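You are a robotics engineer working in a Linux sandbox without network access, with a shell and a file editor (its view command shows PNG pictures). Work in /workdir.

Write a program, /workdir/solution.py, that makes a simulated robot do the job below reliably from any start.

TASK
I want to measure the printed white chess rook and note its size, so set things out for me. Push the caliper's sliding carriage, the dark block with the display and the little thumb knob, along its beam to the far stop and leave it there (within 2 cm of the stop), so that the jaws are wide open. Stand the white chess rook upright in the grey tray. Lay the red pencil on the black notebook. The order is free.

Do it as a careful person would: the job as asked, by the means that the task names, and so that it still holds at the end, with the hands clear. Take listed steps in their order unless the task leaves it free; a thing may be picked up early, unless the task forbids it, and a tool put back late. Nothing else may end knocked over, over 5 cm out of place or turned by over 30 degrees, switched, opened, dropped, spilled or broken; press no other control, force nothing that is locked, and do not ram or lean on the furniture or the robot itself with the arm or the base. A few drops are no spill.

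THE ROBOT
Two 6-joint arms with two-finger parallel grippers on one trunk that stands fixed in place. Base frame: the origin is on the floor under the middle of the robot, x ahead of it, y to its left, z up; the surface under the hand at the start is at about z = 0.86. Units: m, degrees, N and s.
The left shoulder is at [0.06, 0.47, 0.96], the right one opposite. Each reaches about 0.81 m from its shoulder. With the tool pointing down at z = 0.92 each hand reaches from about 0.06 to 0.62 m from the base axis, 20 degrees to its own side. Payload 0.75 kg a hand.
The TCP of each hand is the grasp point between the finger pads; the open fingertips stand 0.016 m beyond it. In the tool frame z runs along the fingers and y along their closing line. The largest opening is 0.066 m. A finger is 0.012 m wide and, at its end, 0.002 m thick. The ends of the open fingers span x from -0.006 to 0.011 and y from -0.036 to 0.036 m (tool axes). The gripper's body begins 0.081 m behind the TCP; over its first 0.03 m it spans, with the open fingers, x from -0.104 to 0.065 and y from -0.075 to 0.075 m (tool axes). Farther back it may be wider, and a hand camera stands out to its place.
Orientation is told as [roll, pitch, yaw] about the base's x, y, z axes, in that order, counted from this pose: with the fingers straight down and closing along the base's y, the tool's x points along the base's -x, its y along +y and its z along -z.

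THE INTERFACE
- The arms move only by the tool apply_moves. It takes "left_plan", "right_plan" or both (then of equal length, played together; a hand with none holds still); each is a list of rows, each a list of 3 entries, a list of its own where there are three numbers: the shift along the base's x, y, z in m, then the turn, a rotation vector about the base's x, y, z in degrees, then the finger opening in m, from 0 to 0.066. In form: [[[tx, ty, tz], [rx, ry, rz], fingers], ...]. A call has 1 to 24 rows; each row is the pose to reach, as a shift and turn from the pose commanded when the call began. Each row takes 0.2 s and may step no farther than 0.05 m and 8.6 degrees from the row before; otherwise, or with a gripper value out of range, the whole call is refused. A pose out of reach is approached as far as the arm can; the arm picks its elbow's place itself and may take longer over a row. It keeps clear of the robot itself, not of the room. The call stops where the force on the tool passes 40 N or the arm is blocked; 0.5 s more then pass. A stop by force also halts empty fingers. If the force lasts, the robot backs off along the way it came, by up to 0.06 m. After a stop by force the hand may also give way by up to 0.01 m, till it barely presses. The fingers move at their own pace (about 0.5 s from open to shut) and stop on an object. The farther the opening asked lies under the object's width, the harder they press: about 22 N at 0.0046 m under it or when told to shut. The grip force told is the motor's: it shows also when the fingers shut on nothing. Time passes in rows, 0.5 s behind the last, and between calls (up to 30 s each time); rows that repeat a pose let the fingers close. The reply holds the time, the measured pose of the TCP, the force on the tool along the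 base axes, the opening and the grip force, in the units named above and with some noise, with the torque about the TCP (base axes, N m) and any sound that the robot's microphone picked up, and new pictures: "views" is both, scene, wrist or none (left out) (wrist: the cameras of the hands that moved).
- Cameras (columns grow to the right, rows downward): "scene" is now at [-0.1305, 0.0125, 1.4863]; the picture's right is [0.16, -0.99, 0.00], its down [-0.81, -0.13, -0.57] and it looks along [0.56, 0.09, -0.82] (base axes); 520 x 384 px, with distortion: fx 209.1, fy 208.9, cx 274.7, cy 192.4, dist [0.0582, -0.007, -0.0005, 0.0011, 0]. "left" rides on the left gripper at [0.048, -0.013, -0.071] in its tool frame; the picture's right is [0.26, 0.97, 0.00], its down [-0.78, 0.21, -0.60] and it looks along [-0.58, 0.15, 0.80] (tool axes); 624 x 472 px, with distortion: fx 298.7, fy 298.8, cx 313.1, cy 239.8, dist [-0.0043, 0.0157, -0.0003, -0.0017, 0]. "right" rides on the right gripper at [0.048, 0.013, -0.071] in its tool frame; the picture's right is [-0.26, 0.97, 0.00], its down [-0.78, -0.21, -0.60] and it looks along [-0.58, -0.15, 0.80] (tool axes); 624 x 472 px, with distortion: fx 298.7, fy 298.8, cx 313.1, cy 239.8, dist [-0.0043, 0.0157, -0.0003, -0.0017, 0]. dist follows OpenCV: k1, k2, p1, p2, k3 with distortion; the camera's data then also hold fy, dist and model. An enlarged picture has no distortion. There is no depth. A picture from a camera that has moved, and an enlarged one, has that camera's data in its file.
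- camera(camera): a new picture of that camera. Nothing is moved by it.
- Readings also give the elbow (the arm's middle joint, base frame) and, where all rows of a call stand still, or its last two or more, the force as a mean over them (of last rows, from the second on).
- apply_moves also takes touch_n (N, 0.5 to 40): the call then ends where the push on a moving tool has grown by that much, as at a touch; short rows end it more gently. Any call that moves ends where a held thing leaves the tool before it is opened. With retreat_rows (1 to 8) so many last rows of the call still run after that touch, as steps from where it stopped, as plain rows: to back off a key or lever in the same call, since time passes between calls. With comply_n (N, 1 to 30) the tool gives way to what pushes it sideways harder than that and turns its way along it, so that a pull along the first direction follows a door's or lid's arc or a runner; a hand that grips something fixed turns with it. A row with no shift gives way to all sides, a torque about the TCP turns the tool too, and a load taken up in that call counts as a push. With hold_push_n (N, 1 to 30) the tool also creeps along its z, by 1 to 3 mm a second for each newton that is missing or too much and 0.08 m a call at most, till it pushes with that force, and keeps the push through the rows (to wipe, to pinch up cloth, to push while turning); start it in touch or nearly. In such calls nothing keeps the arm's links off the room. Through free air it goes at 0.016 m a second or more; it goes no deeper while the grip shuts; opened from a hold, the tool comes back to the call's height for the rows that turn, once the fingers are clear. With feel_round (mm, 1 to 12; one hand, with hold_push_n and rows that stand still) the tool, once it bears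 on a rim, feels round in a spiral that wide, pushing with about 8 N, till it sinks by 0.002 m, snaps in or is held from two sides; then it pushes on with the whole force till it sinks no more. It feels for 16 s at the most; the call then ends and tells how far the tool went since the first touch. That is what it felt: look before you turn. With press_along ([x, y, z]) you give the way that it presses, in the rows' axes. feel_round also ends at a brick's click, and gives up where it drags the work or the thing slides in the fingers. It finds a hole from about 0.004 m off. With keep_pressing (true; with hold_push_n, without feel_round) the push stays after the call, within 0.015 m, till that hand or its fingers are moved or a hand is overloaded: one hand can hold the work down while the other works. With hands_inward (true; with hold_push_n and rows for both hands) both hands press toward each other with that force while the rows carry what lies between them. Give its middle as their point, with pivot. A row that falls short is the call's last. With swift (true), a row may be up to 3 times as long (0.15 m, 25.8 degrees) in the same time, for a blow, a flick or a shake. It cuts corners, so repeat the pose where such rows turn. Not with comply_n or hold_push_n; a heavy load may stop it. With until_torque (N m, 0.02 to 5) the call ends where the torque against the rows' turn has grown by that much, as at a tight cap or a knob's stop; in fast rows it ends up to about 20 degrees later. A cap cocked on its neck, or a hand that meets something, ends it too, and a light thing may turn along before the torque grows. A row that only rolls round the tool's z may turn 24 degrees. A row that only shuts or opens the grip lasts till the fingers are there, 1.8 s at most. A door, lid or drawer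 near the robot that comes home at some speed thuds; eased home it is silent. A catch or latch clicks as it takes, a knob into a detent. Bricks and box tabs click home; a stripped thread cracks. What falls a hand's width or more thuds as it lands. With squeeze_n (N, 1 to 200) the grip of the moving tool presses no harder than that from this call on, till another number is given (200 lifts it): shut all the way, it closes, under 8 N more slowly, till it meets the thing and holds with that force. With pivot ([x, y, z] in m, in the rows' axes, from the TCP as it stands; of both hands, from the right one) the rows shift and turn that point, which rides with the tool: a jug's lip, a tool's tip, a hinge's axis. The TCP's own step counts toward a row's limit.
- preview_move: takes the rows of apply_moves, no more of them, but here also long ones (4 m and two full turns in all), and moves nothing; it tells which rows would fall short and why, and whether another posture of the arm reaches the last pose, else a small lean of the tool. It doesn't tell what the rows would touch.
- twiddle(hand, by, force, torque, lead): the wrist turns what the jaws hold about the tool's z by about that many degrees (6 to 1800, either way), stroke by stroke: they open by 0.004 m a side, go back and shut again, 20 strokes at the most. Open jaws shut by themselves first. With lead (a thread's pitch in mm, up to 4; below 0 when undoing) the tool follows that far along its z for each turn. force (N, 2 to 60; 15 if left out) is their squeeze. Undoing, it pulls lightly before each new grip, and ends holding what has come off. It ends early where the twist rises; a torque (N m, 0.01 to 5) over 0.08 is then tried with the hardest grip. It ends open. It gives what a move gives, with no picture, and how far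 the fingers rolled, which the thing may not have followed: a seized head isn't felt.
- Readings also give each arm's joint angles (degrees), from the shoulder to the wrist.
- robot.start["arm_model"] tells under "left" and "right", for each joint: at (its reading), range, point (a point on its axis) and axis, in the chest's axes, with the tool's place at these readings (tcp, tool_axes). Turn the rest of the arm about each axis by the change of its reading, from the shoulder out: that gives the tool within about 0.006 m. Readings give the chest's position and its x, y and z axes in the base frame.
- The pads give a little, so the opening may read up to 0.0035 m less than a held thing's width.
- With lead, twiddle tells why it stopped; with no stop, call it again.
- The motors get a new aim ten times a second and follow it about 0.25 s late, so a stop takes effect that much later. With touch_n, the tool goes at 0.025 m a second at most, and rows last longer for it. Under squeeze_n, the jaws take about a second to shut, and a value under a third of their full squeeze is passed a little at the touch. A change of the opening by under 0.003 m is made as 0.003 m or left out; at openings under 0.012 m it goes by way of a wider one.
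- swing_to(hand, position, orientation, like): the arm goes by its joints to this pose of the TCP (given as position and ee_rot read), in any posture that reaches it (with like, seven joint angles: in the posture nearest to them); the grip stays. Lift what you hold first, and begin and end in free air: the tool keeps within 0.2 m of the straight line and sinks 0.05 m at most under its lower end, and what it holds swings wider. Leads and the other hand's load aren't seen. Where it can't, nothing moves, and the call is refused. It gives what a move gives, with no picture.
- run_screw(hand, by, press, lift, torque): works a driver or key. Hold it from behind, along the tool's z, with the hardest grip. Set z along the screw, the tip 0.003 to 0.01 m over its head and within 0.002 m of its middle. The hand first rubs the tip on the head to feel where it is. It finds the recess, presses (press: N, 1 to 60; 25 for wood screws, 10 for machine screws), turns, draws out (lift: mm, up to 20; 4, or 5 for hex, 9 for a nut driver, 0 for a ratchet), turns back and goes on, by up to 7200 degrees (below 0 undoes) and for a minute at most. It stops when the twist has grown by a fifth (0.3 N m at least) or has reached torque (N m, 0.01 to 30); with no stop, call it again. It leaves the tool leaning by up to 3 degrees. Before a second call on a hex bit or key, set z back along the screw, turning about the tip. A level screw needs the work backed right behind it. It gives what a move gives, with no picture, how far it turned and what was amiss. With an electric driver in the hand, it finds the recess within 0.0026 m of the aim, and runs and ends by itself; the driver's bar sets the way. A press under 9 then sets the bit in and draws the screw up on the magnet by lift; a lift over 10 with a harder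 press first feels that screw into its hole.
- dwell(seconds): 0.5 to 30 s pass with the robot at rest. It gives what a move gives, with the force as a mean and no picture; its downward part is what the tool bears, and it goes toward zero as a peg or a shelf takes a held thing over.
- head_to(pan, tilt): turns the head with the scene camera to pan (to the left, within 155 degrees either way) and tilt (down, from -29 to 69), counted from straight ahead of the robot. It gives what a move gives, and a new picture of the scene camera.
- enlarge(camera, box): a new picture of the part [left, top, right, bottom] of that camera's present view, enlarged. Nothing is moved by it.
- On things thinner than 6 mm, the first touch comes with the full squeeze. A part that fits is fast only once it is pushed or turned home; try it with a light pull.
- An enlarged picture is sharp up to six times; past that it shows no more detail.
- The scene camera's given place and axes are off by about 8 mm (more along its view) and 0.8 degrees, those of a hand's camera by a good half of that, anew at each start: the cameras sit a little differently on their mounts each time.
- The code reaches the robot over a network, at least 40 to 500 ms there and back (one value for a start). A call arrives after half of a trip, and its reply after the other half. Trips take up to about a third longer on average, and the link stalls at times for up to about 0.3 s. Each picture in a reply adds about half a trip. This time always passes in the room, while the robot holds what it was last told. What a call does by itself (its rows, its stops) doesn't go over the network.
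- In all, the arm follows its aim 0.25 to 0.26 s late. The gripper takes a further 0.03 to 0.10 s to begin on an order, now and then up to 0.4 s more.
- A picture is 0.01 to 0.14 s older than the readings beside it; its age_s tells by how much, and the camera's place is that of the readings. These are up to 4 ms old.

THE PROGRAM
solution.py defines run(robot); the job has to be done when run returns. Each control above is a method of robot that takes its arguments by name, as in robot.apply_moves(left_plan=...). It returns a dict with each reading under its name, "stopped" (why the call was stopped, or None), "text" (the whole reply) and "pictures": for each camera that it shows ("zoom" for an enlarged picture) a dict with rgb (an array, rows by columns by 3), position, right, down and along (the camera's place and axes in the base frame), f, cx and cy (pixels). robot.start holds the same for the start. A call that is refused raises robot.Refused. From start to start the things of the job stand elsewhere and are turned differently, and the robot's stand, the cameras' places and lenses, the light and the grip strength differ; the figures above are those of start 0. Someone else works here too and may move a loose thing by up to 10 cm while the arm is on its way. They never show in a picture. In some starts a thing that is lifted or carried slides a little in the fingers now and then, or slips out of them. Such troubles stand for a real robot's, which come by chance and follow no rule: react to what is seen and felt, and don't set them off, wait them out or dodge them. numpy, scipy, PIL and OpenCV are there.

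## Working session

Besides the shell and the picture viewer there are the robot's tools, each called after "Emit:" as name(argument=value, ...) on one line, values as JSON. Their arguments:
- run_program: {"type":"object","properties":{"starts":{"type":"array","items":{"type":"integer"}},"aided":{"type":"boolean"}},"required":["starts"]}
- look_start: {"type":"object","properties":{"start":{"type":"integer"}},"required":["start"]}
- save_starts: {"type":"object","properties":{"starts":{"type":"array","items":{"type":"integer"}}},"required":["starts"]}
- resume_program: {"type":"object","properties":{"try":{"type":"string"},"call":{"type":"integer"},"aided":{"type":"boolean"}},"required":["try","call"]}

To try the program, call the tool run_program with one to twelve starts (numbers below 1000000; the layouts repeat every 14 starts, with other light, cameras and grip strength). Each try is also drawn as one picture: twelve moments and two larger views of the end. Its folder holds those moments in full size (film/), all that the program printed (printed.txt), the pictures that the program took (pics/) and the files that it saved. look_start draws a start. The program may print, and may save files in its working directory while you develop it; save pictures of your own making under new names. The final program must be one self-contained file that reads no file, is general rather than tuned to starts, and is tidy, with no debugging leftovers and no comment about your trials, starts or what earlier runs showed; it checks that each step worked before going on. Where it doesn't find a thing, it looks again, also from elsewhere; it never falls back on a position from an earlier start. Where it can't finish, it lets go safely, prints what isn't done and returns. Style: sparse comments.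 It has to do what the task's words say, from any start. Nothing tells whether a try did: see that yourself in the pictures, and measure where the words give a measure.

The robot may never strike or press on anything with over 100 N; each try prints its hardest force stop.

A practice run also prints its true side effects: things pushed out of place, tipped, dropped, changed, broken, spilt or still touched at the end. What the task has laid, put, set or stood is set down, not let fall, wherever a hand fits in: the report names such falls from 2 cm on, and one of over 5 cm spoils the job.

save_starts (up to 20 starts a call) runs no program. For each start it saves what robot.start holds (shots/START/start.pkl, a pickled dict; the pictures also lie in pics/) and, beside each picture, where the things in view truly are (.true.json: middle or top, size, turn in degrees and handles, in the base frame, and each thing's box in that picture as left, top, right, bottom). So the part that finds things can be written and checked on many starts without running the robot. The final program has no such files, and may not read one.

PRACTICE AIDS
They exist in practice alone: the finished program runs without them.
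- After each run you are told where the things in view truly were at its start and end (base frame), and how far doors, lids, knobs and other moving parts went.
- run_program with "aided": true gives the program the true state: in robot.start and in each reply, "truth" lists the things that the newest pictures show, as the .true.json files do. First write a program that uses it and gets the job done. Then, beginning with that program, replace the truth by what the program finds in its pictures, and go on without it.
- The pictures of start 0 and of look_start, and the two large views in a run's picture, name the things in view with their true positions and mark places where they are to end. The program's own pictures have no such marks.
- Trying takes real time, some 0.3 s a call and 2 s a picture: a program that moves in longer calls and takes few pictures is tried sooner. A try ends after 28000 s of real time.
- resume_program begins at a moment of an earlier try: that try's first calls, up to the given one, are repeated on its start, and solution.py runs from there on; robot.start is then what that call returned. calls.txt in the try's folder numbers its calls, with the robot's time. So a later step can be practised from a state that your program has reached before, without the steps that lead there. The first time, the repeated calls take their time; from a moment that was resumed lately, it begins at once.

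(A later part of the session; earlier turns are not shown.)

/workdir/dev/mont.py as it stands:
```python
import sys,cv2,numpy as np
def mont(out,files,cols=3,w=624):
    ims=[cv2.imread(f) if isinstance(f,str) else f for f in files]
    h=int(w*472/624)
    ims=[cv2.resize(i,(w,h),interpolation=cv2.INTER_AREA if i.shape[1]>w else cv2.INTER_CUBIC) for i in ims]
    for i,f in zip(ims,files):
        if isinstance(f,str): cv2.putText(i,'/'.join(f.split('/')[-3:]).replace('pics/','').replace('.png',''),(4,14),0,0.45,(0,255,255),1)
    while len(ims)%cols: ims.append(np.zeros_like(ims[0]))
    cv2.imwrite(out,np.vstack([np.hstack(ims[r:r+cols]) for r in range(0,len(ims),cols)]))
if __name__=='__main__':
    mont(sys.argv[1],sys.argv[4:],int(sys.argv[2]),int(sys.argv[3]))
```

View /workdir/v/a.png

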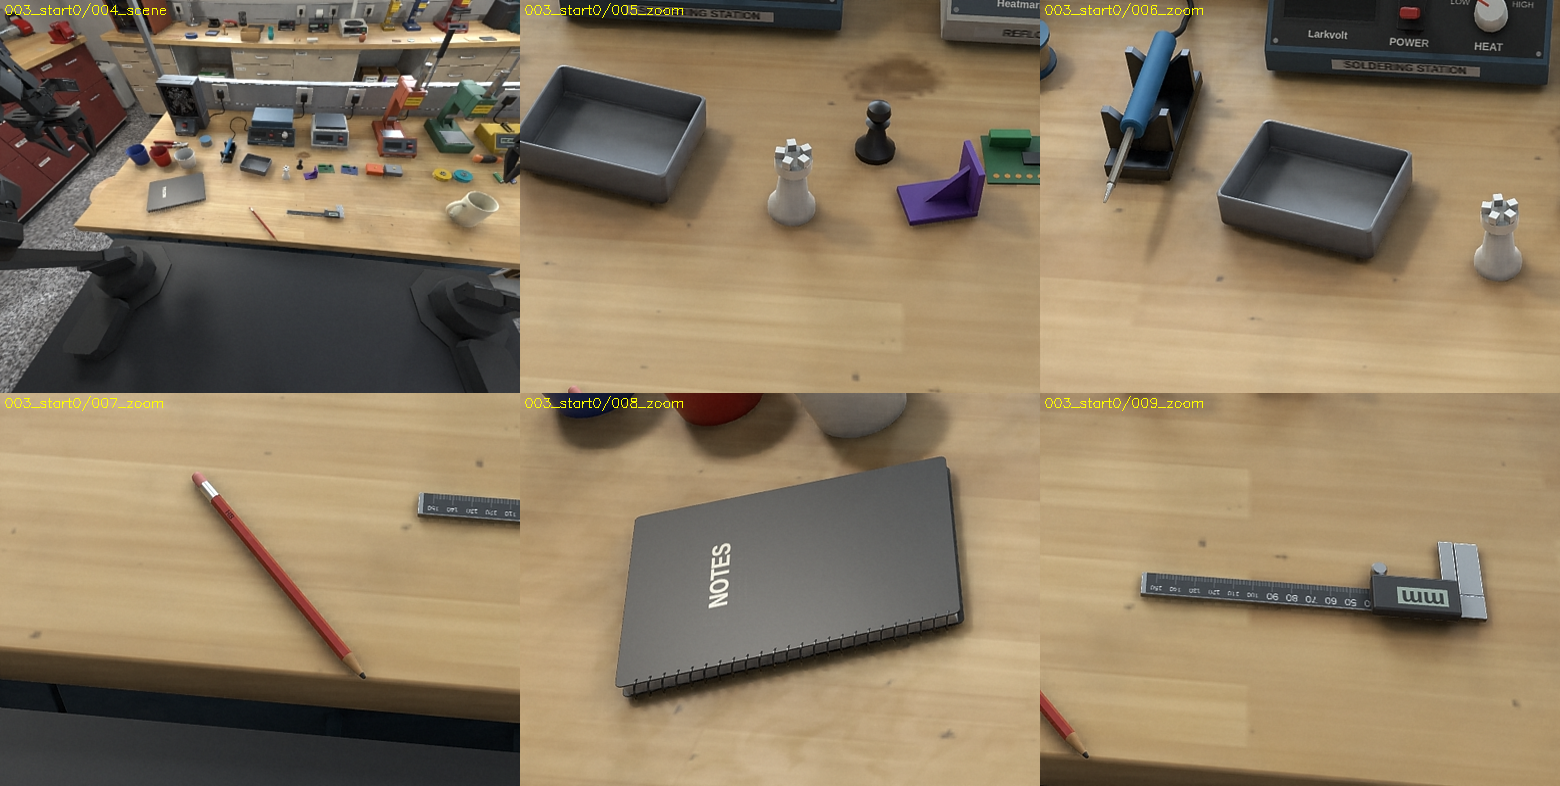

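View /workdir/v/b.png

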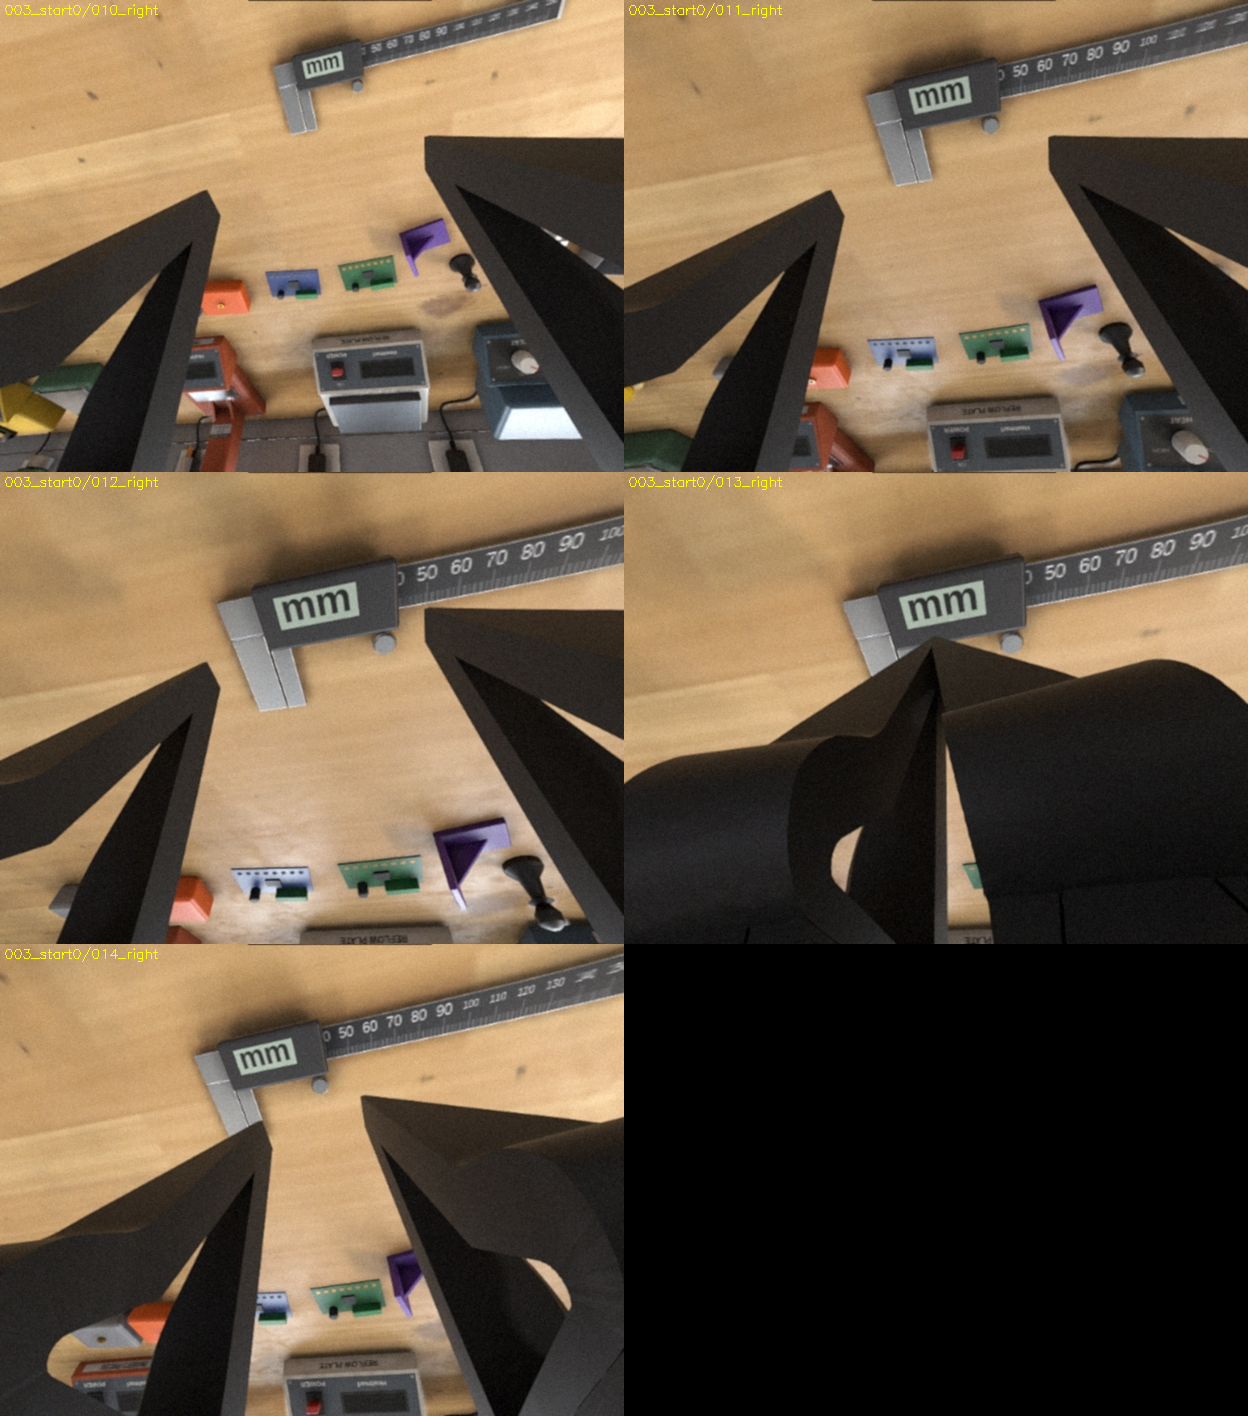

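```bash
cd /workdir; cat > dev/geo.py <<'EOF'
import numpy as np, cv2, pickle
from scipy.spatial.transform import Rotation as Rot
R0=np.diag([-1.,1,-1])
def pose(r,h):
    return np.array(r[h+'_position']), Rot.from_euler('xyz',r[h+'_ee_rot'],degrees=True).as_matrix()@R0
class Cam:
    def __init__(s,p):
        s.rgb=p['rgb']; s.pos=np.array(p['position'],float)
        u,_,v=np.linalg.svd(np.array([p['right'],p['down'],p['along']],float).T); s.R=u@v
        s.K=np.array([[p['f'],0,p['cx']],[0,p.get('fy',p['f']),p['cy']],[0,0,1.]])
        s.dist=np.array(p.get('dist',np.zeros(5)),float)
    def proj(s,X):
        X=np.asarray(X,float); c=(X-s.pos)@s.R
        x,y=c[...,0]/c[...,2],c[...,1]/c[...,2]
        k1,k2,p1,p2,k3=s.dist; r2=x*x+y*y; g=1+r2*(k1+r2*(k2+r2*k3))
        xd=x*g+2*p1*x*y+p2*(r2+2*x*x); yd=y*g+p1*(r2+2*y*y)+2*p2*x*y
        return np.stack([s.K[0,0]*xd+s.K[0,2],s.K[1,1]*yd+s.K[1,2]],-1)
    def ray(s,uv):
        uv=np.asarray(uv,float); n=cv2.undistortPoints(uv.reshape(-1,1,2),s.K,s.dist).reshape(uv.shape)
        return np.concatenate([n,np.ones(n.shape[:-1]+(1,))],-1)@s.R.T
    def plane(s,uv,z):
        d=s.ray(uv); return s.pos+d*((z-s.pos[2])/d[...,2])[...,None]
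    def ortho(s,x0,x1,y0,y1,res,z=0.86):
        xs=np.arange(x1,x0,-res); ys=np.arange(y1,y0,-res)
        X=np.stack(np.broadcast_arrays(xs[:,None],ys[None,:],z),-1)
        u=s.proj(X).astype(np.float32)
        return cv2.remap(s.rgb,u[...,0],u[...,1],cv2.INTER_LINEAR)
EOF
cat > dev/t1.py <<'EOF'
import sys; sys.path.insert(0,'dev')
from geo import *
L=pickle.load(open('runs/003_start0/log.pkl','rb'))
ims=[]
for tag,r in L:
    for k,p in r['pictures'].items():
        if tag=='zoom caliper' or k=='right':
            c=Cam(p); o=c.ortho(0.24,0.48,-0.3,0.02,0.0006,0.864)
            for X in [(0.323,-0.159),(0.32,-0.2),(0.32,0.01)]:
                cv2.drawMarker(o,(int((0.02-X[1])/0.0006),int((0.48-X[0])/0.0006)),(0,255,0),0,12)
            ims.append(o[...,::-1])
            if k=='right': print(tag,r['right_position'],r['right_ee_rot'],r['right_ft_force'])
cv2.imwrite('v/a.png',np.vstack([np.hstack(ims[:3]),np.hstack(ims[3:6])]))
print([t for t in L[-1][1]['truth'] if 'caliper' in t['name']])
EOF
python3 dev/t1.py
```

```text
go right [ 0.323 -0.159  1.068] [0.3196, -0.1592, 1.0706] [-0.8, -0.9, 0.1] [-8.6, -12.8, -8.6]
go right [ 0.323 -0.159  0.968] [0.3232, -0.1583, 0.9718] [0.2, -0.6, 0.2] [0.4, 0.9, 6.2]
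go right [ 0.323 -0.159  0.918] [0.3231, -0.1589, 0.9179] [0.1, 0.2, 0.0] [-0.5, 2.0, 6.6]
go right [ 0.323 -0.159  0.918] [0.3234, -0.16, 0.9168] [-0.2, 0.1, 0.0] [1.2, 1.6, 5.2]
go right [ 0.323 -0.129  0.968] [0.3229, -0.1316, 0.965] [-0.2, 0.1, 0.0] [-9.0, -12.8, -4.4]
[{'name': 'caliper slider', 'centre': [0.323, -0.159, 0.868], 'handles': [[0.32, -0.145, 0.869]], 'moves': 'slides', 'axis': [0.0, 1.0, 0.0], 'now': 0.0, 'shut_open': [0.0, 0.12]}, {'name': 'caliper', 'centre': [0.34, -0.095, 0.862], 'size': [0.21, 0.056, 0.004], 'yaw': 90.0, 'tilt': 0, 'foot_top_z': [0.86, 0.864]}]
```

View /workdir/v/a.png

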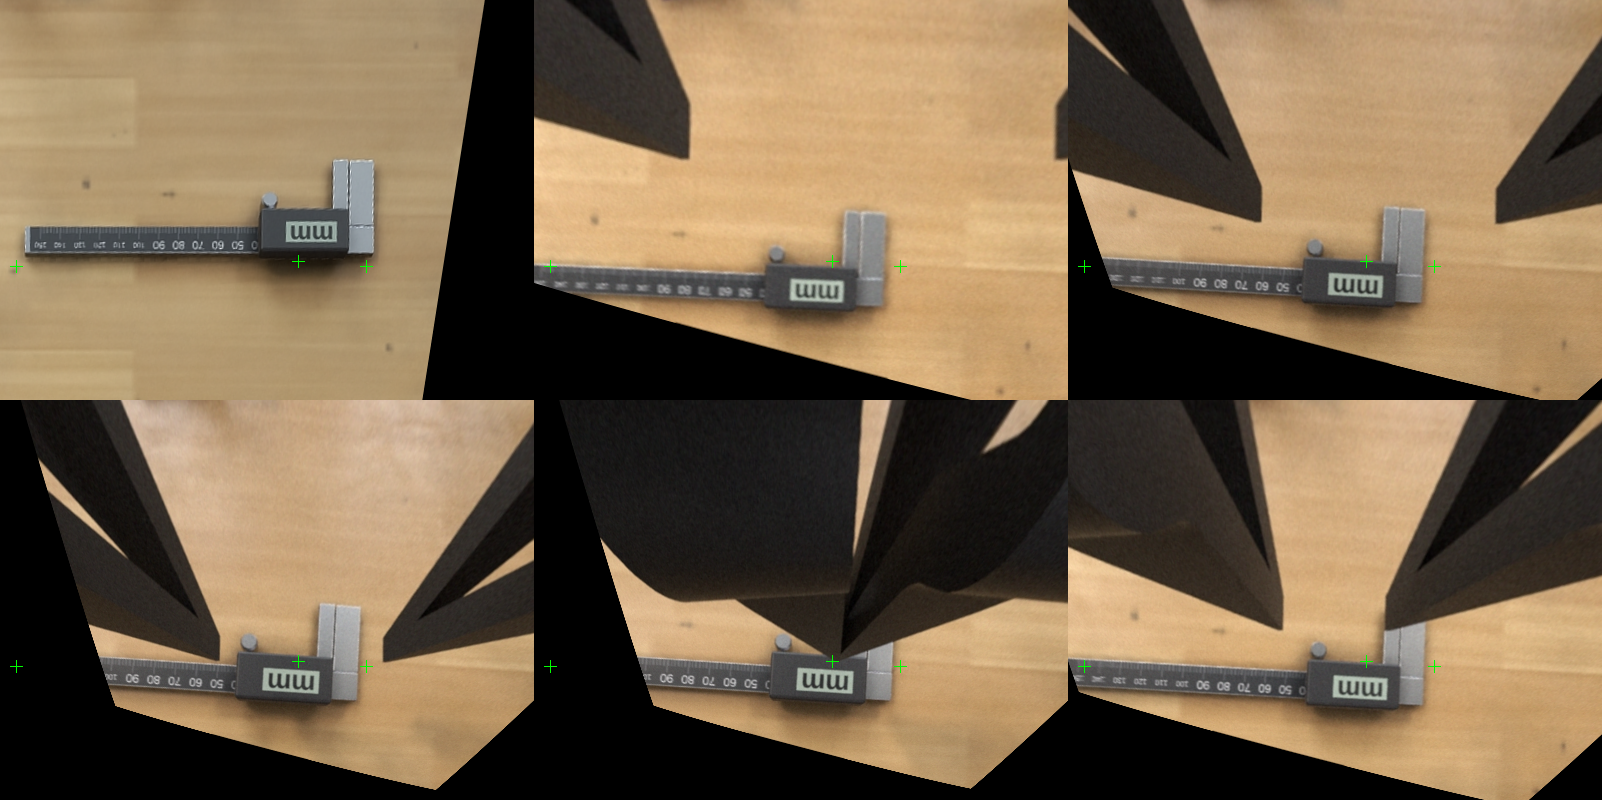

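```bash
cd /workdir; cat > dev/exp_head.py <<'EOF'
import numpy as np, pickle, cv2
from scipy.spatial.transform import Rotation as Rot
R0=np.diag([-1.,1,-1])
LOG=[]
def pose(r,h):
    return np.array(r[h+'_position']), Rot.from_euler('xyz',r[h+'_ee_rot'],degrees=True).as_matrix()@R0
def proj(p,X):
    d=np.array(X)-p['position']
    z=d@p['along']
    return np.array([p['cx']+p['f']*(d@p['right'])/z,p['cy']+p['f']*(d@p['down'])/z])
def ori(yaw=0,tilt=0,az=0):
    a=np.radians(az)
    return Rot.from_rotvec(np.array([np.sin(a),-np.cos(a),0])*tilt,degrees=True).as_matrix()@Rot.from_euler('z',yaw,degrees=True).as_matrix()@R0
class B:
    def __init__(s,robot):
        s.robot=robot; s.r=robot.start; LOG.append(('start',robot.start)); s.g={'left':0.066,'right':0.066}
    def rec(s,r,tag,h=None):
        LOG.append((tag,r))
        if 'left_position' in r: s.r=r
        if h: print(tag,r['clock'],r[h+'_position'],r[h+'_ee_rot'],'F',r.get(h+'_mean force',r[h+'_ft_force']),'g',r[h+'_grip_width'],r[h+'_grip_force'],r['stopped'] or '')
        return r
    def rel(s,h,d,rv=(0,0,0),g=None,step=0.03,hold=2,tag='rel',quiet=False,**kw):
        d=np.array(d,float); rv=np.array(rv,float)
        if g is not None: s.g[h]=g
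        n=int(max(1,np.ceil(np.linalg.norm(d)/step),np.ceil(np.linalg.norm(rv)/7)))
        if n>22:
            s.rel(h,d/2,rv/2,g,step,0,tag,True); return s.rel(h,d/2,rv/2,g,step,hold,tag,quiet,**kw)
        rows=[[list(d*(i+1)/n),list(rv*(i+1)/n),s.g[h]] for i in range(n)]
        rows+= [rows[-1]]*hold
        return s.rec(s.robot.apply_moves(**{h+'_plan':rows},**kw),tag,None if quiet else h)
    def go(s,h,p,R=None,tag='go',**kw):
        p0,Rc=pose(s.r,h)
        rv=np.zeros(3) if R is None else Rot.from_matrix(R@Rc.T).as_rotvec(degrees=True)
        return s.rel(h,np.array(p)-p0,rv,tag=tag,**kw)
    def zoom(s,p,X,tag,w=43):
        u=proj(p,X); h=w*0.74
        return s.rec(s.robot.enlarge(camera='scene',box=[int(u[0]-w),int(u[1]-h),int(u[0]+w),int(u[1]+h)]),tag)
EOF
cp dev/exp_head.py solution.py; cat >> solution.py <<'EOF'
def run(robot):
    b=B(robot); p=robot.start['pictures']['scene']
    try:
        b.go('left',[0.25,0.55,1.15],R0,quiet=True)
        b.go('right',[0.25,-0.159,0.93],ori(90),g=0.0)
        b.zoom(p,[0.25,-0.159,0.97],'side',60)
        r=b.rel('right',[0,0,-0.07],touch_n=3,step=0.005,hold=0,tag='touch3'); print(r['text'][:300])
        b.rel('right',[0,0,0],hold=3,tag='still',views='wrist')
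        for i in range(8): b.rel('right',[0,0,-0.002],tag='down2')
        for i in range(10): b.rel('right',[0,0,0.002],tag='up2')
        b.go('right',[0.25,-0.159,0.93])
        b.go('right',[0.315,-0.155,0.93],ori(90),g=0.05,views='both')
        b.go('right',[0.315,-0.155,0.90],ori(90),g=0.05,views='both')
        r=b.rel('right',[0,0,-0.05],touch_n=5,step=0.005,hold=0,tag='touch5',views='wrist')
        b.rel('right',[0,0,0.004],tag='up4')
        b.rel('right',[0,0,0.0],g=0.0,tag='grip',hold=3,views='wrist')
        for i in range(7): b.rel('right',[0,0.02,0.0],step=0.005,tag='slide',views='wrist' if i in(2,6) else 'none')
        b.rel('right',[0,0,0.0],g=0.05,tag='open',hold=3)
        b.rel('right',[0,0,0.08],tag='up',views='both')
    finally:
        pickle.dump(LOG,open('log.pkl','wb'))
EOF
```

```text
(no output)
```

Emit:
run_program(starts=[0], aided=true)

```text
start 0: the program ran to its end; ended at 65 s after 38 calls; force stops 0; side effects: caliper was pushed out of place; picture: runs/004_start0/film.png
truly, at the start (base frame, m): caliper slider middle [0.323, -0.159, 0.868], slid to 0.0 (shut 0.0, open 0.12); chess rook middle [0.501, 0.023, 0.884], turned 158.0 degrees; parts tray top [0.553, 0.16, 0.864], turned 76.0 degrees; pencil middle [0.265, 0.093, 0.864], turned -137.0 degrees; notebook middle [0.377, 0.451, 0.866], turned 22.0 degrees; caliper middle [0.34, -0.095, 0.862], turned 90.0 degrees; corner bracket middle [0.515, -0.08, 0.88], turned 106.0 degrees; chess pawn middle [0.565, -0.035, 0.882], turned -55.0 degrees; tinned lamp board middle [0.565, -0.15, 0.866], turned -86.0 degrees; bearing drawer middle [0.394, -0.005, 0.715], slid to 0.0 (shut 0.0, open 0.336); parts tray middle [0.553, 0.16, 0.874], turned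 76.0 degrees; pasted sensor board middle [0.565, -0.25, 0.866], turned -96.0 degrees; soldering iron middle [0.591, 0.3, 0.899], turned -90.0 degrees; soldering iron rest middle [0.625, 0.3, 0.883], turned -90.0 degrees; kit cup middle [0.545, 0.47, 0.888], turned 90.0 degrees
truly, at the end (base frame, m): caliper slider middle [0.324, -0.019, 0.868], slid to 0.0005 (shut 0.0, open 0.12); chess rook middle [0.501, 0.023, 0.884], turned 158.0 degrees; parts tray top [0.553, 0.16, 0.864], turned 76.0 degrees; pencil middle [0.256, 0.103, 0.864], turned -137.0 degrees; notebook middle [0.377, 0.451, 0.866], turned 22.0 degrees; caliper middle [0.341, 0.045, 0.862], turned 90.0 degrees; corner bracket middle [0.515, -0.08, 0.88], turned 106.0 degrees; bearing drawer middle [0.394, -0.005, 0.715], slid to 0.0 (shut 0.0, open 0.336); tinned lamp board middle [0.565, -0.15, 0.866], turned -86.0 degrees; parts tray middle [0.553, 0.16, 0.874], turned 76.0 degrees; pasted sensor board middle [0.565, -0.25, 0.866], turned -96.0 degrees; nut cup middle [0.545, 0.58, 0.89], turned 90.0 degrees; kit cup middle [0.545, 0.47, 0.888], turned 90.0 degrees; soldering station heat dial middle [0.722, 0.044, 0.913], turned to 0.0 degrees (shut 0.0, open 120.0); soldering station power switch middle [0.716, 0.108, 0.913], turned to -0.0 degrees (shut 0.0, open 44.0); screw cup middle [0.545, 0.68, 0.89], turned 90.0 degrees
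truly, parts that move: caliper slider slides from 0 (shut) to 120 (open) mm: 0 at the start, 0 to 0.5 on the way, 0.5 at the end; bearing drawer slides from 0 (shut) to 336 (open) mm: 0 at the start, 0 to 0 on the way, 0 at the end; pulley drawer slides from 0 (shut) to 336 (open) mm: 0 at the start, 0 to 0 on the way, 0 at the end; soldering station heat dial turns from 0 (shut) to 120 (open) degrees: 0 at the start, 0 to 0 on the way, 0 at the end; soldering station power switch turns from 0 (shut) to 44 (open) degrees: -0 at the start, -0 to -0 on the way, -0 at the end
2 22.3 [0.2485, -0.1608, 0.9093] [1.5, 0.0, 89.8] F [-0.43, 0.21, 5.54] g 0.0 17.1 
up2 23.6 [0.2485, -0.1609, 0.9091] [1.5, 0.0, 89.8] F [-2.04, -2.31, 2.87] g 0.0 16.8 
up2 25.0 [0.2482, -0.1616, 0.909] [1.7, 0.2, 89.8] F [-3.06, -4.71, -1.25] g 0.0 17.2 
up2 26.4 [0.2478, -0.1628, 0.9091] [1.9, 0.5, 89.8] F [-4.49, -5.98, -3.19] g 0.0 17.5 
up2 27.8 [0.2476, -0.163, 0.9096] [2.0, 0.6, 89.8] F [-4.72, -6.96, -4.19] g 0.0 17.1 
up2 29.2 [0.2474, -0.1634, 0.9104] [2.1, 0.9, 89.8] F [-3.56, -5.11, -4.97] g 0.0 16.9 
up2 30.6 [0.2473, -0.1635, 0.9113] [2.2, 1.0, 89.8] F [-3.39, -4.75, -5.69] g 0.0 17.2 
up2 32.0 [0.2472, -0.1638, 0.9121] [2.3, 1.2, 89.8] F [-2.43, -3.16, -6.68] g 0.0 17.0 
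up2 33.5 [0.2474, -0.1632, 0.9135] [2.3, 1.2, 89.9] F [-1.83, -3.19, -6.43] g 0.0 17.5 
up2 34.8 [0.2474, -0.1634, 0.9148] [2.4, 1.3, 89.9] F [-1.46, -1.74, -7.58] g 0.0 16.9 
up2 36.2 [0.2473, -0.1635, 0.9159] [2.5, 1.4, 89.9] F [-1.14, -1.27, -8.19] g 0.0 17.5 
go 37.5 [0.25, -0.1595, 0.9284] [2.6, 1.6, 89.9] F [0.06, -0.13, -8.12] g 0.0 17.5 
go 39.3 [0.3129, -0.1545, 0.9402] [-0.8, -1.4, 90.2] F [-8.66, -9.84, -0.24] g 0.0504 0.1 
go 41.1 [0.3184, -0.1518, 0.9038] [-0.4, -0.8, 90.2] F [0.3, 1.87, 5.95] g 0.0504 0.1 
touch5 43.6 [0.3178, -0.1524, 0.8778] [-0.2, -0.6, 90.3] F [-1.4, -1.2, -1.4] g 0.0504 0.1 stopped in row 8 (right hand): the force on the tool changed by as much as was asked; the commanded pose now lies on the row's line, as far along as the tool got
up4 45.1 [0.317, -0.1549, 0.88] [0.3, 0.3, 90.2] F [-5.37, -7.52, -3.31] g 0.0504 0.1 
grip 46.9 [0.3171, -0.1547, 0.8801] [0.3, 0.3, 90.2] F [-2.32, -2.38, -0.55] g 0.0256 22.3 
slide 49.0 [0.3177, -0.1354, 0.8836] [-0.1, -0.2, 90.3] F [-8.85, -12.49, -1.84] g 0.0256 22.1 
slide 50.9 [0.3172, -0.1154, 0.8841] [-0.1, -0.2, 90.3] F [-8.87, -13.12, -1.81] g 0.0256 21.6 
slide 52.9 [0.3173, -0.0953, 0.8832] [-0.1, -0.2, 90.3] F [-8.48, -14.11, -1.84] g 0.0254 22.2 
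slide 55.0 [0.3179, -0.0755, 0.8821] [-0.1, -0.1, 90.3] F [-9.28, -14.68, -1.7] g 0.0254 21.8 
slide 57.0 [0.3179, -0.0557, 0.8819] [0.0, -0.1, 90.3] F [-9.43, -16.3, -2.07] g 0.0254 21.9 
slide 58.9 [0.3182, -0.0352, 0.8817] [-0.1, -0.1, 90.2] F [-9.59, -17.33, -2.24] g 0.0254 21.3 
slide 60.9 [0.3184, -0.0151, 0.8812] [0.0, 0.0, 90.3] F [-10.07, -19.3, -2.26] g 0.0254 21.7 
open 62.8 [0.3183, -0.0143, 0.8829] [0.0, 0.0, 90.3] F [-9.8, -18.64, -1.18] g 0.0504 0.1 
up 64.5 [0.3185, -0.0142, 0.9413] [1.2, 2.1, 90.3] F [0.81, 0.02, -7.08] g 0.0504 0.2
```

```bash
cd /workdir; head -20 runs/004_start0/printed.txt | cut -c1-260; ls runs/004_start0/pics | grep png | tr '\n' ' '; python3 dev/mont.py v/a.png 3 624 $(ls runs/004_start0/pics/*zoom.png) $(ls runs/004_start0/pics/0[0-9][1-9]_right.png runs/004_start0/pics/0[1-9]0_right.png 2>/dev/null| sort | head -8)
```

```text
go 7.3 [0.2487, -0.161, 0.9272] [2.5, 1.6, 89.9] F [7.74, 14.2, -0.78] g 0.0 17.5 
touch3 9.6 [0.2488, -0.1606, 0.9183] [1.8, 0.5, 89.8] F [1.0, 1.3, -1.5] g 0.0 17.5 stopped in row 5 (right hand): the force on the tool changed by as much as was asked; the commanded pose now lies on the row's line, as far along as the tool got
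clock: 9.6
left_position: [0.2488, 0.5498, 1.1524]
left_ee_rot: [-1.0, -0.2, 0.1]
left_ft_force: [-2.1, -1.7, -4.7]
left_wrist_torque: [0.19, -0.2, 0.04]
left_grip_width: 0.0661
left_grip_force: 0.0
left_joint angles: [-23.8, -26.1, 0.0, 97.3, 1.0, 109.0, -23.5]
left_elbow: [-0.0121, 0.4379, 1.256]

still 11.2 [0.2488, -0.1607, 0.9183] [1.8, 0.5, 89.8] F [0.83, 2.16, -1.75] g 0.0 17.2 
down2 12.7 [0.2487, -0.1608, 0.9182] [1.8, 0.5, 89.8] F [2.0, 4.04, 2.44] g 0.0 17.6 
down2 14.0 [0.2489, -0.1607, 0.9176] [1.8, 0.4, 89.8] F [2.41, 5.03, 3.95] g 0.0 18.0 
down2 15.4 [0.2492, -0.1605, 0.9166] [1.7, 0.3, 89.8] F [1.93, 3.59, 5.01] g 0.0 17.5 
down2 16.8 [0.2487, -0.1613, 0.9151] [1.7, 0.2, 89.8] F [2.24, 3.22, 5.14] g 0.0 17.0 
down2 18.1 [0.2489, -0.161, 0.9146] [1.6, 0.1, 89.8] F [1.01, 2.72, 5.58] g 0.0 16.7 
down2 19.5 [0.2489, -0.1608, 0.9129] [1.5, -0.1, 89.8] F [1.42, 0.97, 6.23] g 0.0 17.3 
down2 20.9 [0.2491, -0.1606, 0.9117] [1.5, -0.1, 89.8] F [-0.26, 1.0, 6.28] g 0.0 17.2 
000_left.png 000_right.png 000_scene.png 004_zoom.png 006_right.png 031_right.png 031_scene.png 032_right.png 032_scene.png 033_right.png 035_right.png 039_right.png 045_right.png 047_right.png 047_scene.png 
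```

View /workdir/v/a.png

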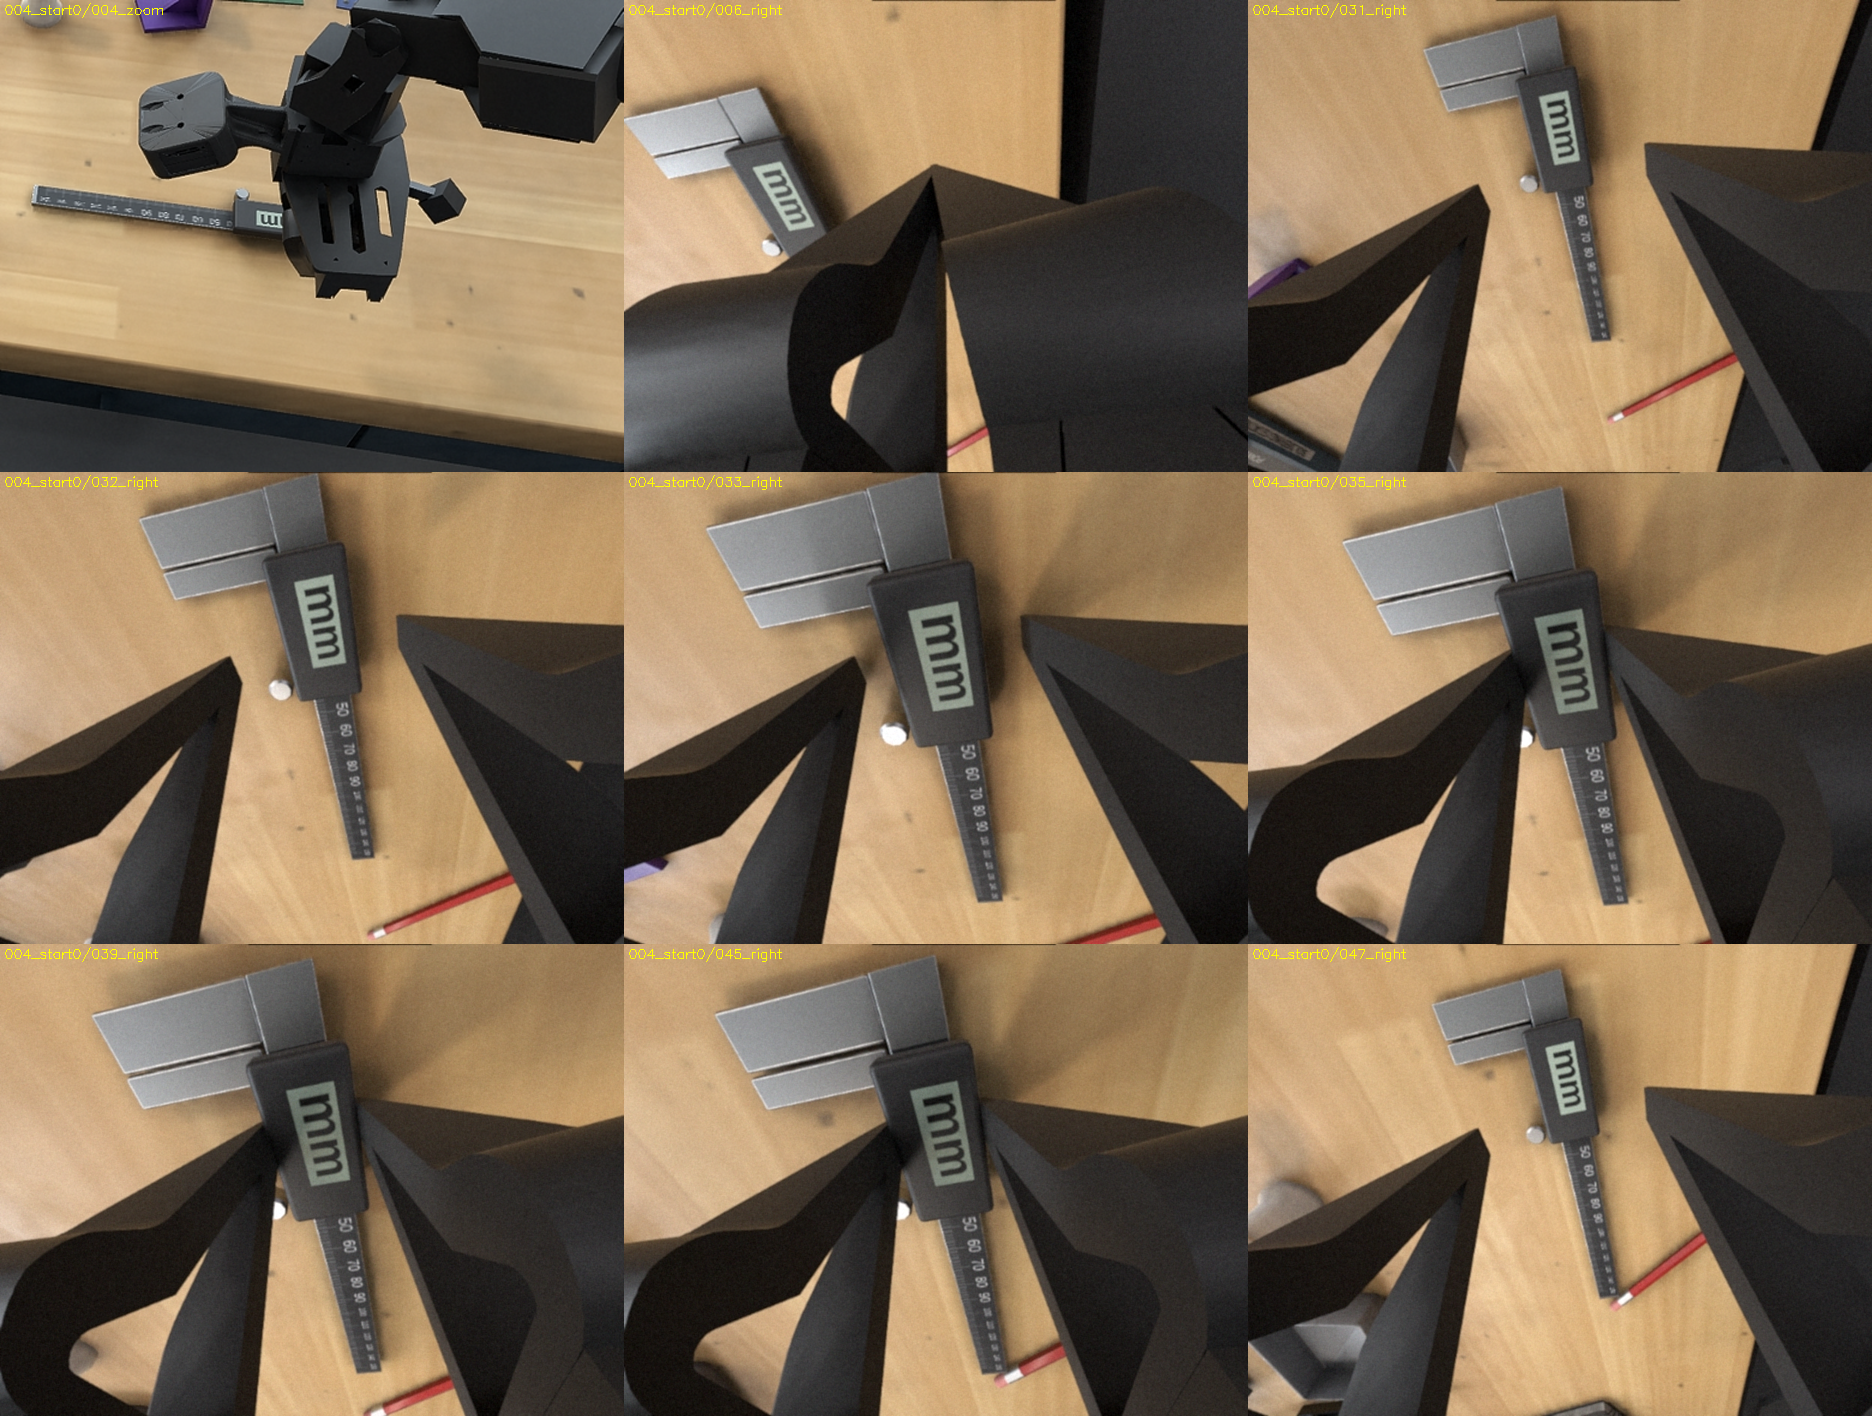

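```bash
cd /workdir; cp dev/exp_head.py solution.py; cat >> solution.py <<'EOF'
def run(robot):
    b=B(robot); p=robot.start['pictures']['scene']
    T={t['name']:t for t in robot.start['truth']}
    c=np.array(T['caliper slider']['centre'])
    def tr(r):
        print('    ',[(t['centre'],t.get('now',t.get('yaw'))) for t in r['truth'] if 'caliper' in t['name']])
    try:
        b.go('left',[0.25,0.55,1.15],R0,quiet=True)
        b.go('right',c+[-0.008,0.0,0.08],ori(90),g=0.012,quiet=True)
        b.go('right',c+[-0.008,0.0,0.04],ori(90),g=0.012,quiet=True)
        b.go('right',c+[-0.008,0.0,0.035],ori(90),g=0.006,views='wrist')
        for f in (3,6,10,15):
            r=b.rel('right',[0,0,0],hold=8,hold_push_n=f,keep_pressing=True,tag=f'press{f}',views='wrist'); tr(r)
            r=b.rel('right',[0,0.025,0],step=0.004,hold=1,hold_push_n=f,keep_pressing=True,tag=f'slide{f}',views='wrist'); tr(r)
        print(r['text'][-400:])
        b.rel('right',[0,0,0.08],tag='up',views='both')
    finally:
        pickle.dump(LOG,open('log.pkl','wb'))
EOF
```

```text
(no output)
```

Emit:
run_program(starts=[0], aided=true)

```text
start 0: the program ran to its end; ended at 33 s after 13 calls; force stops 0; side effects: none; picture: runs/005_start0/film.png
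truly, at the start (base frame, m): caliper slider middle [0.323, -0.159, 0.868], slid to 0.0 (shut 0.0, open 0.12); chess rook middle [0.501, 0.023, 0.884], turned 158.0 degrees; parts tray top [0.553, 0.16, 0.864], turned 76.0 degrees; pencil middle [0.265, 0.093, 0.864], turned -137.0 degrees; notebook middle [0.377, 0.451, 0.866], turned 22.0 degrees; caliper middle [0.34, -0.095, 0.862], turned 90.0 degrees; corner bracket middle [0.515, -0.08, 0.88], turned 106.0 degrees; chess pawn middle [0.565, -0.035, 0.882], turned -55.0 degrees; tinned lamp board middle [0.565, -0.15, 0.866], turned -86.0 degrees; bearing drawer middle [0.394, -0.005, 0.715], slid to 0.0 (shut 0.0, open 0.336); parts tray middle [0.553, 0.16, 0.874], turned 76.0 degrees; pasted sensor board middle [0.565, -0.25, 0.866], turned -96.0 degrees; soldering iron middle [0.591, 0.3, 0.899], turned -90.0 degrees; soldering iron rest middle [0.625, 0.3, 0.883], turned -90.0 degrees; kit cup middle [0.545, 0.47, 0.888], turned 90.0 degrees
truly, at the end (base frame, m): caliper slider middle [0.323, -0.064, 0.868], slid to 0.0941 (shut 0.0, open 0.12); chess rook middle [0.501, 0.023, 0.884], turned 158.0 degrees; parts tray top [0.553, 0.16, 0.864], turned 76.0 degrees; pencil middle [0.265, 0.093, 0.864], turned -137.0 degrees; notebook middle [0.377, 0.451, 0.866], turned 22.0 degrees; caliper middle [0.34, -0.095, 0.862], turned 90.0 degrees; bearing drawer middle [0.394, -0.005, 0.715], slid to 0.0 (shut 0.0, open 0.336); parts tray middle [0.553, 0.16, 0.874], turned 76.0 degrees; nut cup middle [0.545, 0.58, 0.89], turned 90.0 degrees; kit cup middle [0.545, 0.47, 0.888], turned 90.0 degrees; screw cup middle [0.545, 0.68, 0.89], turned 90.0 degrees; soldering station heat dial middle [0.722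, 0.044, 0.913], turned to 0.0 degrees (shut 0.0, open 120.0); soldering station power switch middle [0.716, 0.108, 0.913], turned to -0.0 degrees (shut 0.0, open 44.0)
truly, parts that move: caliper slider slides from 0 (shut) to 120 (open) mm: 0 at the start, 0 to 96.9 on the way, 94.1 at the end; bearing drawer slides from 0 (shut) to 336 (open) mm: 0 at the start, 0 to 0 on the way, 0 at the end; reflow plate power switch turns from 0 (shut) to 44 (open) degrees: -0 at the start, -0 to -0 on the way, -0 at the end; pulley drawer slides from 0 (shut) to 336 (open) mm: 0 at the start, 0 to 0 on the way, 0 at the end; soldering station heat dial turns from 0 (shut) to 120 (open) degrees: 0 at the start, 0 to 0 on the way, 0 at the end; soldering station power switch turns from 0 (shut) to 44 (open) degrees: -0 at the start, -0 to -0 on the way, -0 at the end
go 10.3 [0.3155, -0.159, 0.912] [-0.9, -1.0, 90.0] F [-0.84, -2.25, 2.95] g 0.0068 0.0 
press3 13.0 [0.3156, -0.1585, 0.9018] [-1.0, -1.2, 90.0] F [-0.1, -0.46, 5.49] g 0.0068 0.0 
     [([0.323, -0.159, 0.868], 0.0), ([0.34, -0.095, 0.862], 90.0)]
slide3 15.5 [0.3144, -0.1338, 0.8903] [-1.1, -1.3, 90.1] F [-7.7, -10.3, 10.9] g 0.0074 0.4 
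     [([0.323, -0.145, 0.868], 0.0139), ([0.34, -0.095, 0.862], 90.0)]
press6 18.2 [0.3143, -0.1327, 0.8903] [-1.2, -1.5, 90.1] F [-6.5, -8.06, 10.67] g 0.0074 0.9 
     [([0.323, -0.143, 0.868], 0.0152), ([0.34, -0.095, 0.862], 90.0)]
slide6 20.7 [0.3145, -0.1065, 0.8904] [-1.3, -2.0, 90.2] F [-9.4, -11.7, 10.3] g 0.0076 1.2 
     [([0.323, -0.117, 0.868], 0.0415), ([0.34, -0.095, 0.862], 90.0)]
press10 23.4 [0.3144, -0.1056, 0.8904] [-1.4, -2.1, 90.2] F [-8.19, -9.24, 14.43] g 0.0076 1.4 
     [([0.323, -0.116, 0.868], 0.0424), ([0.34, -0.095, 0.862], 90.0)]
slide10 25.9 [0.3146, -0.0797, 0.8906] [-1.6, -2.6, 90.2] F [-10.3, -13.0, 13.9] g 0.0076 1.3 
     [([0.323, -0.09, 0.868], 0.0685), ([0.34, -0.095, 0.862], 90.0)]
press15 28.6 [0.3145, -0.0783, 0.8905] [-1.8, -2.8, 90.2] F [-6.98, -7.85, 19.36] g 0.0076 1.9 
     [([0.323, -0.088, 0.868], 0.0701), ([0.34, -0.095, 0.862], 90.0)]
slide15 31.0 [0.3146, -0.0516, 0.8909] [-2.1, -3.4, 90.3] F [-12.4, -14.2, 20.1] g 0.0076 1.5 
     [([0.323, -0.062, 0.868], 0.0969), ([0.34, -0.095, 0.862], 90.0)]
with: 15
right_wrist_torque: [-0.06, -0.01, 0.03]
right_grip_width: 0.0076
right_grip_force: 1.5
right_joint angles: [58.7, 28.4, 0.0, 82.2, 0.0, 65.4, -31.7]
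right_elbow: [0.161, -0.3031, 1.1961]
right joints allow a turn about the tool's z of: [200.0, -140.0]
chest position: [-0.0002, 0.0001, 0.96]
chest axes: [[1.0, 0.0, 0.0003], [0.0, 1.0, 0.0], [-0.0003, 0.0, 1.0]]
head pan, tilt: [9.3, 55.5]
up 32.9 [0.3138, -0.0578, 0.9254] [0.5, 1.2, 90.1] F [0.23, 1.78, -8.09] g 0.0068 0.1
```

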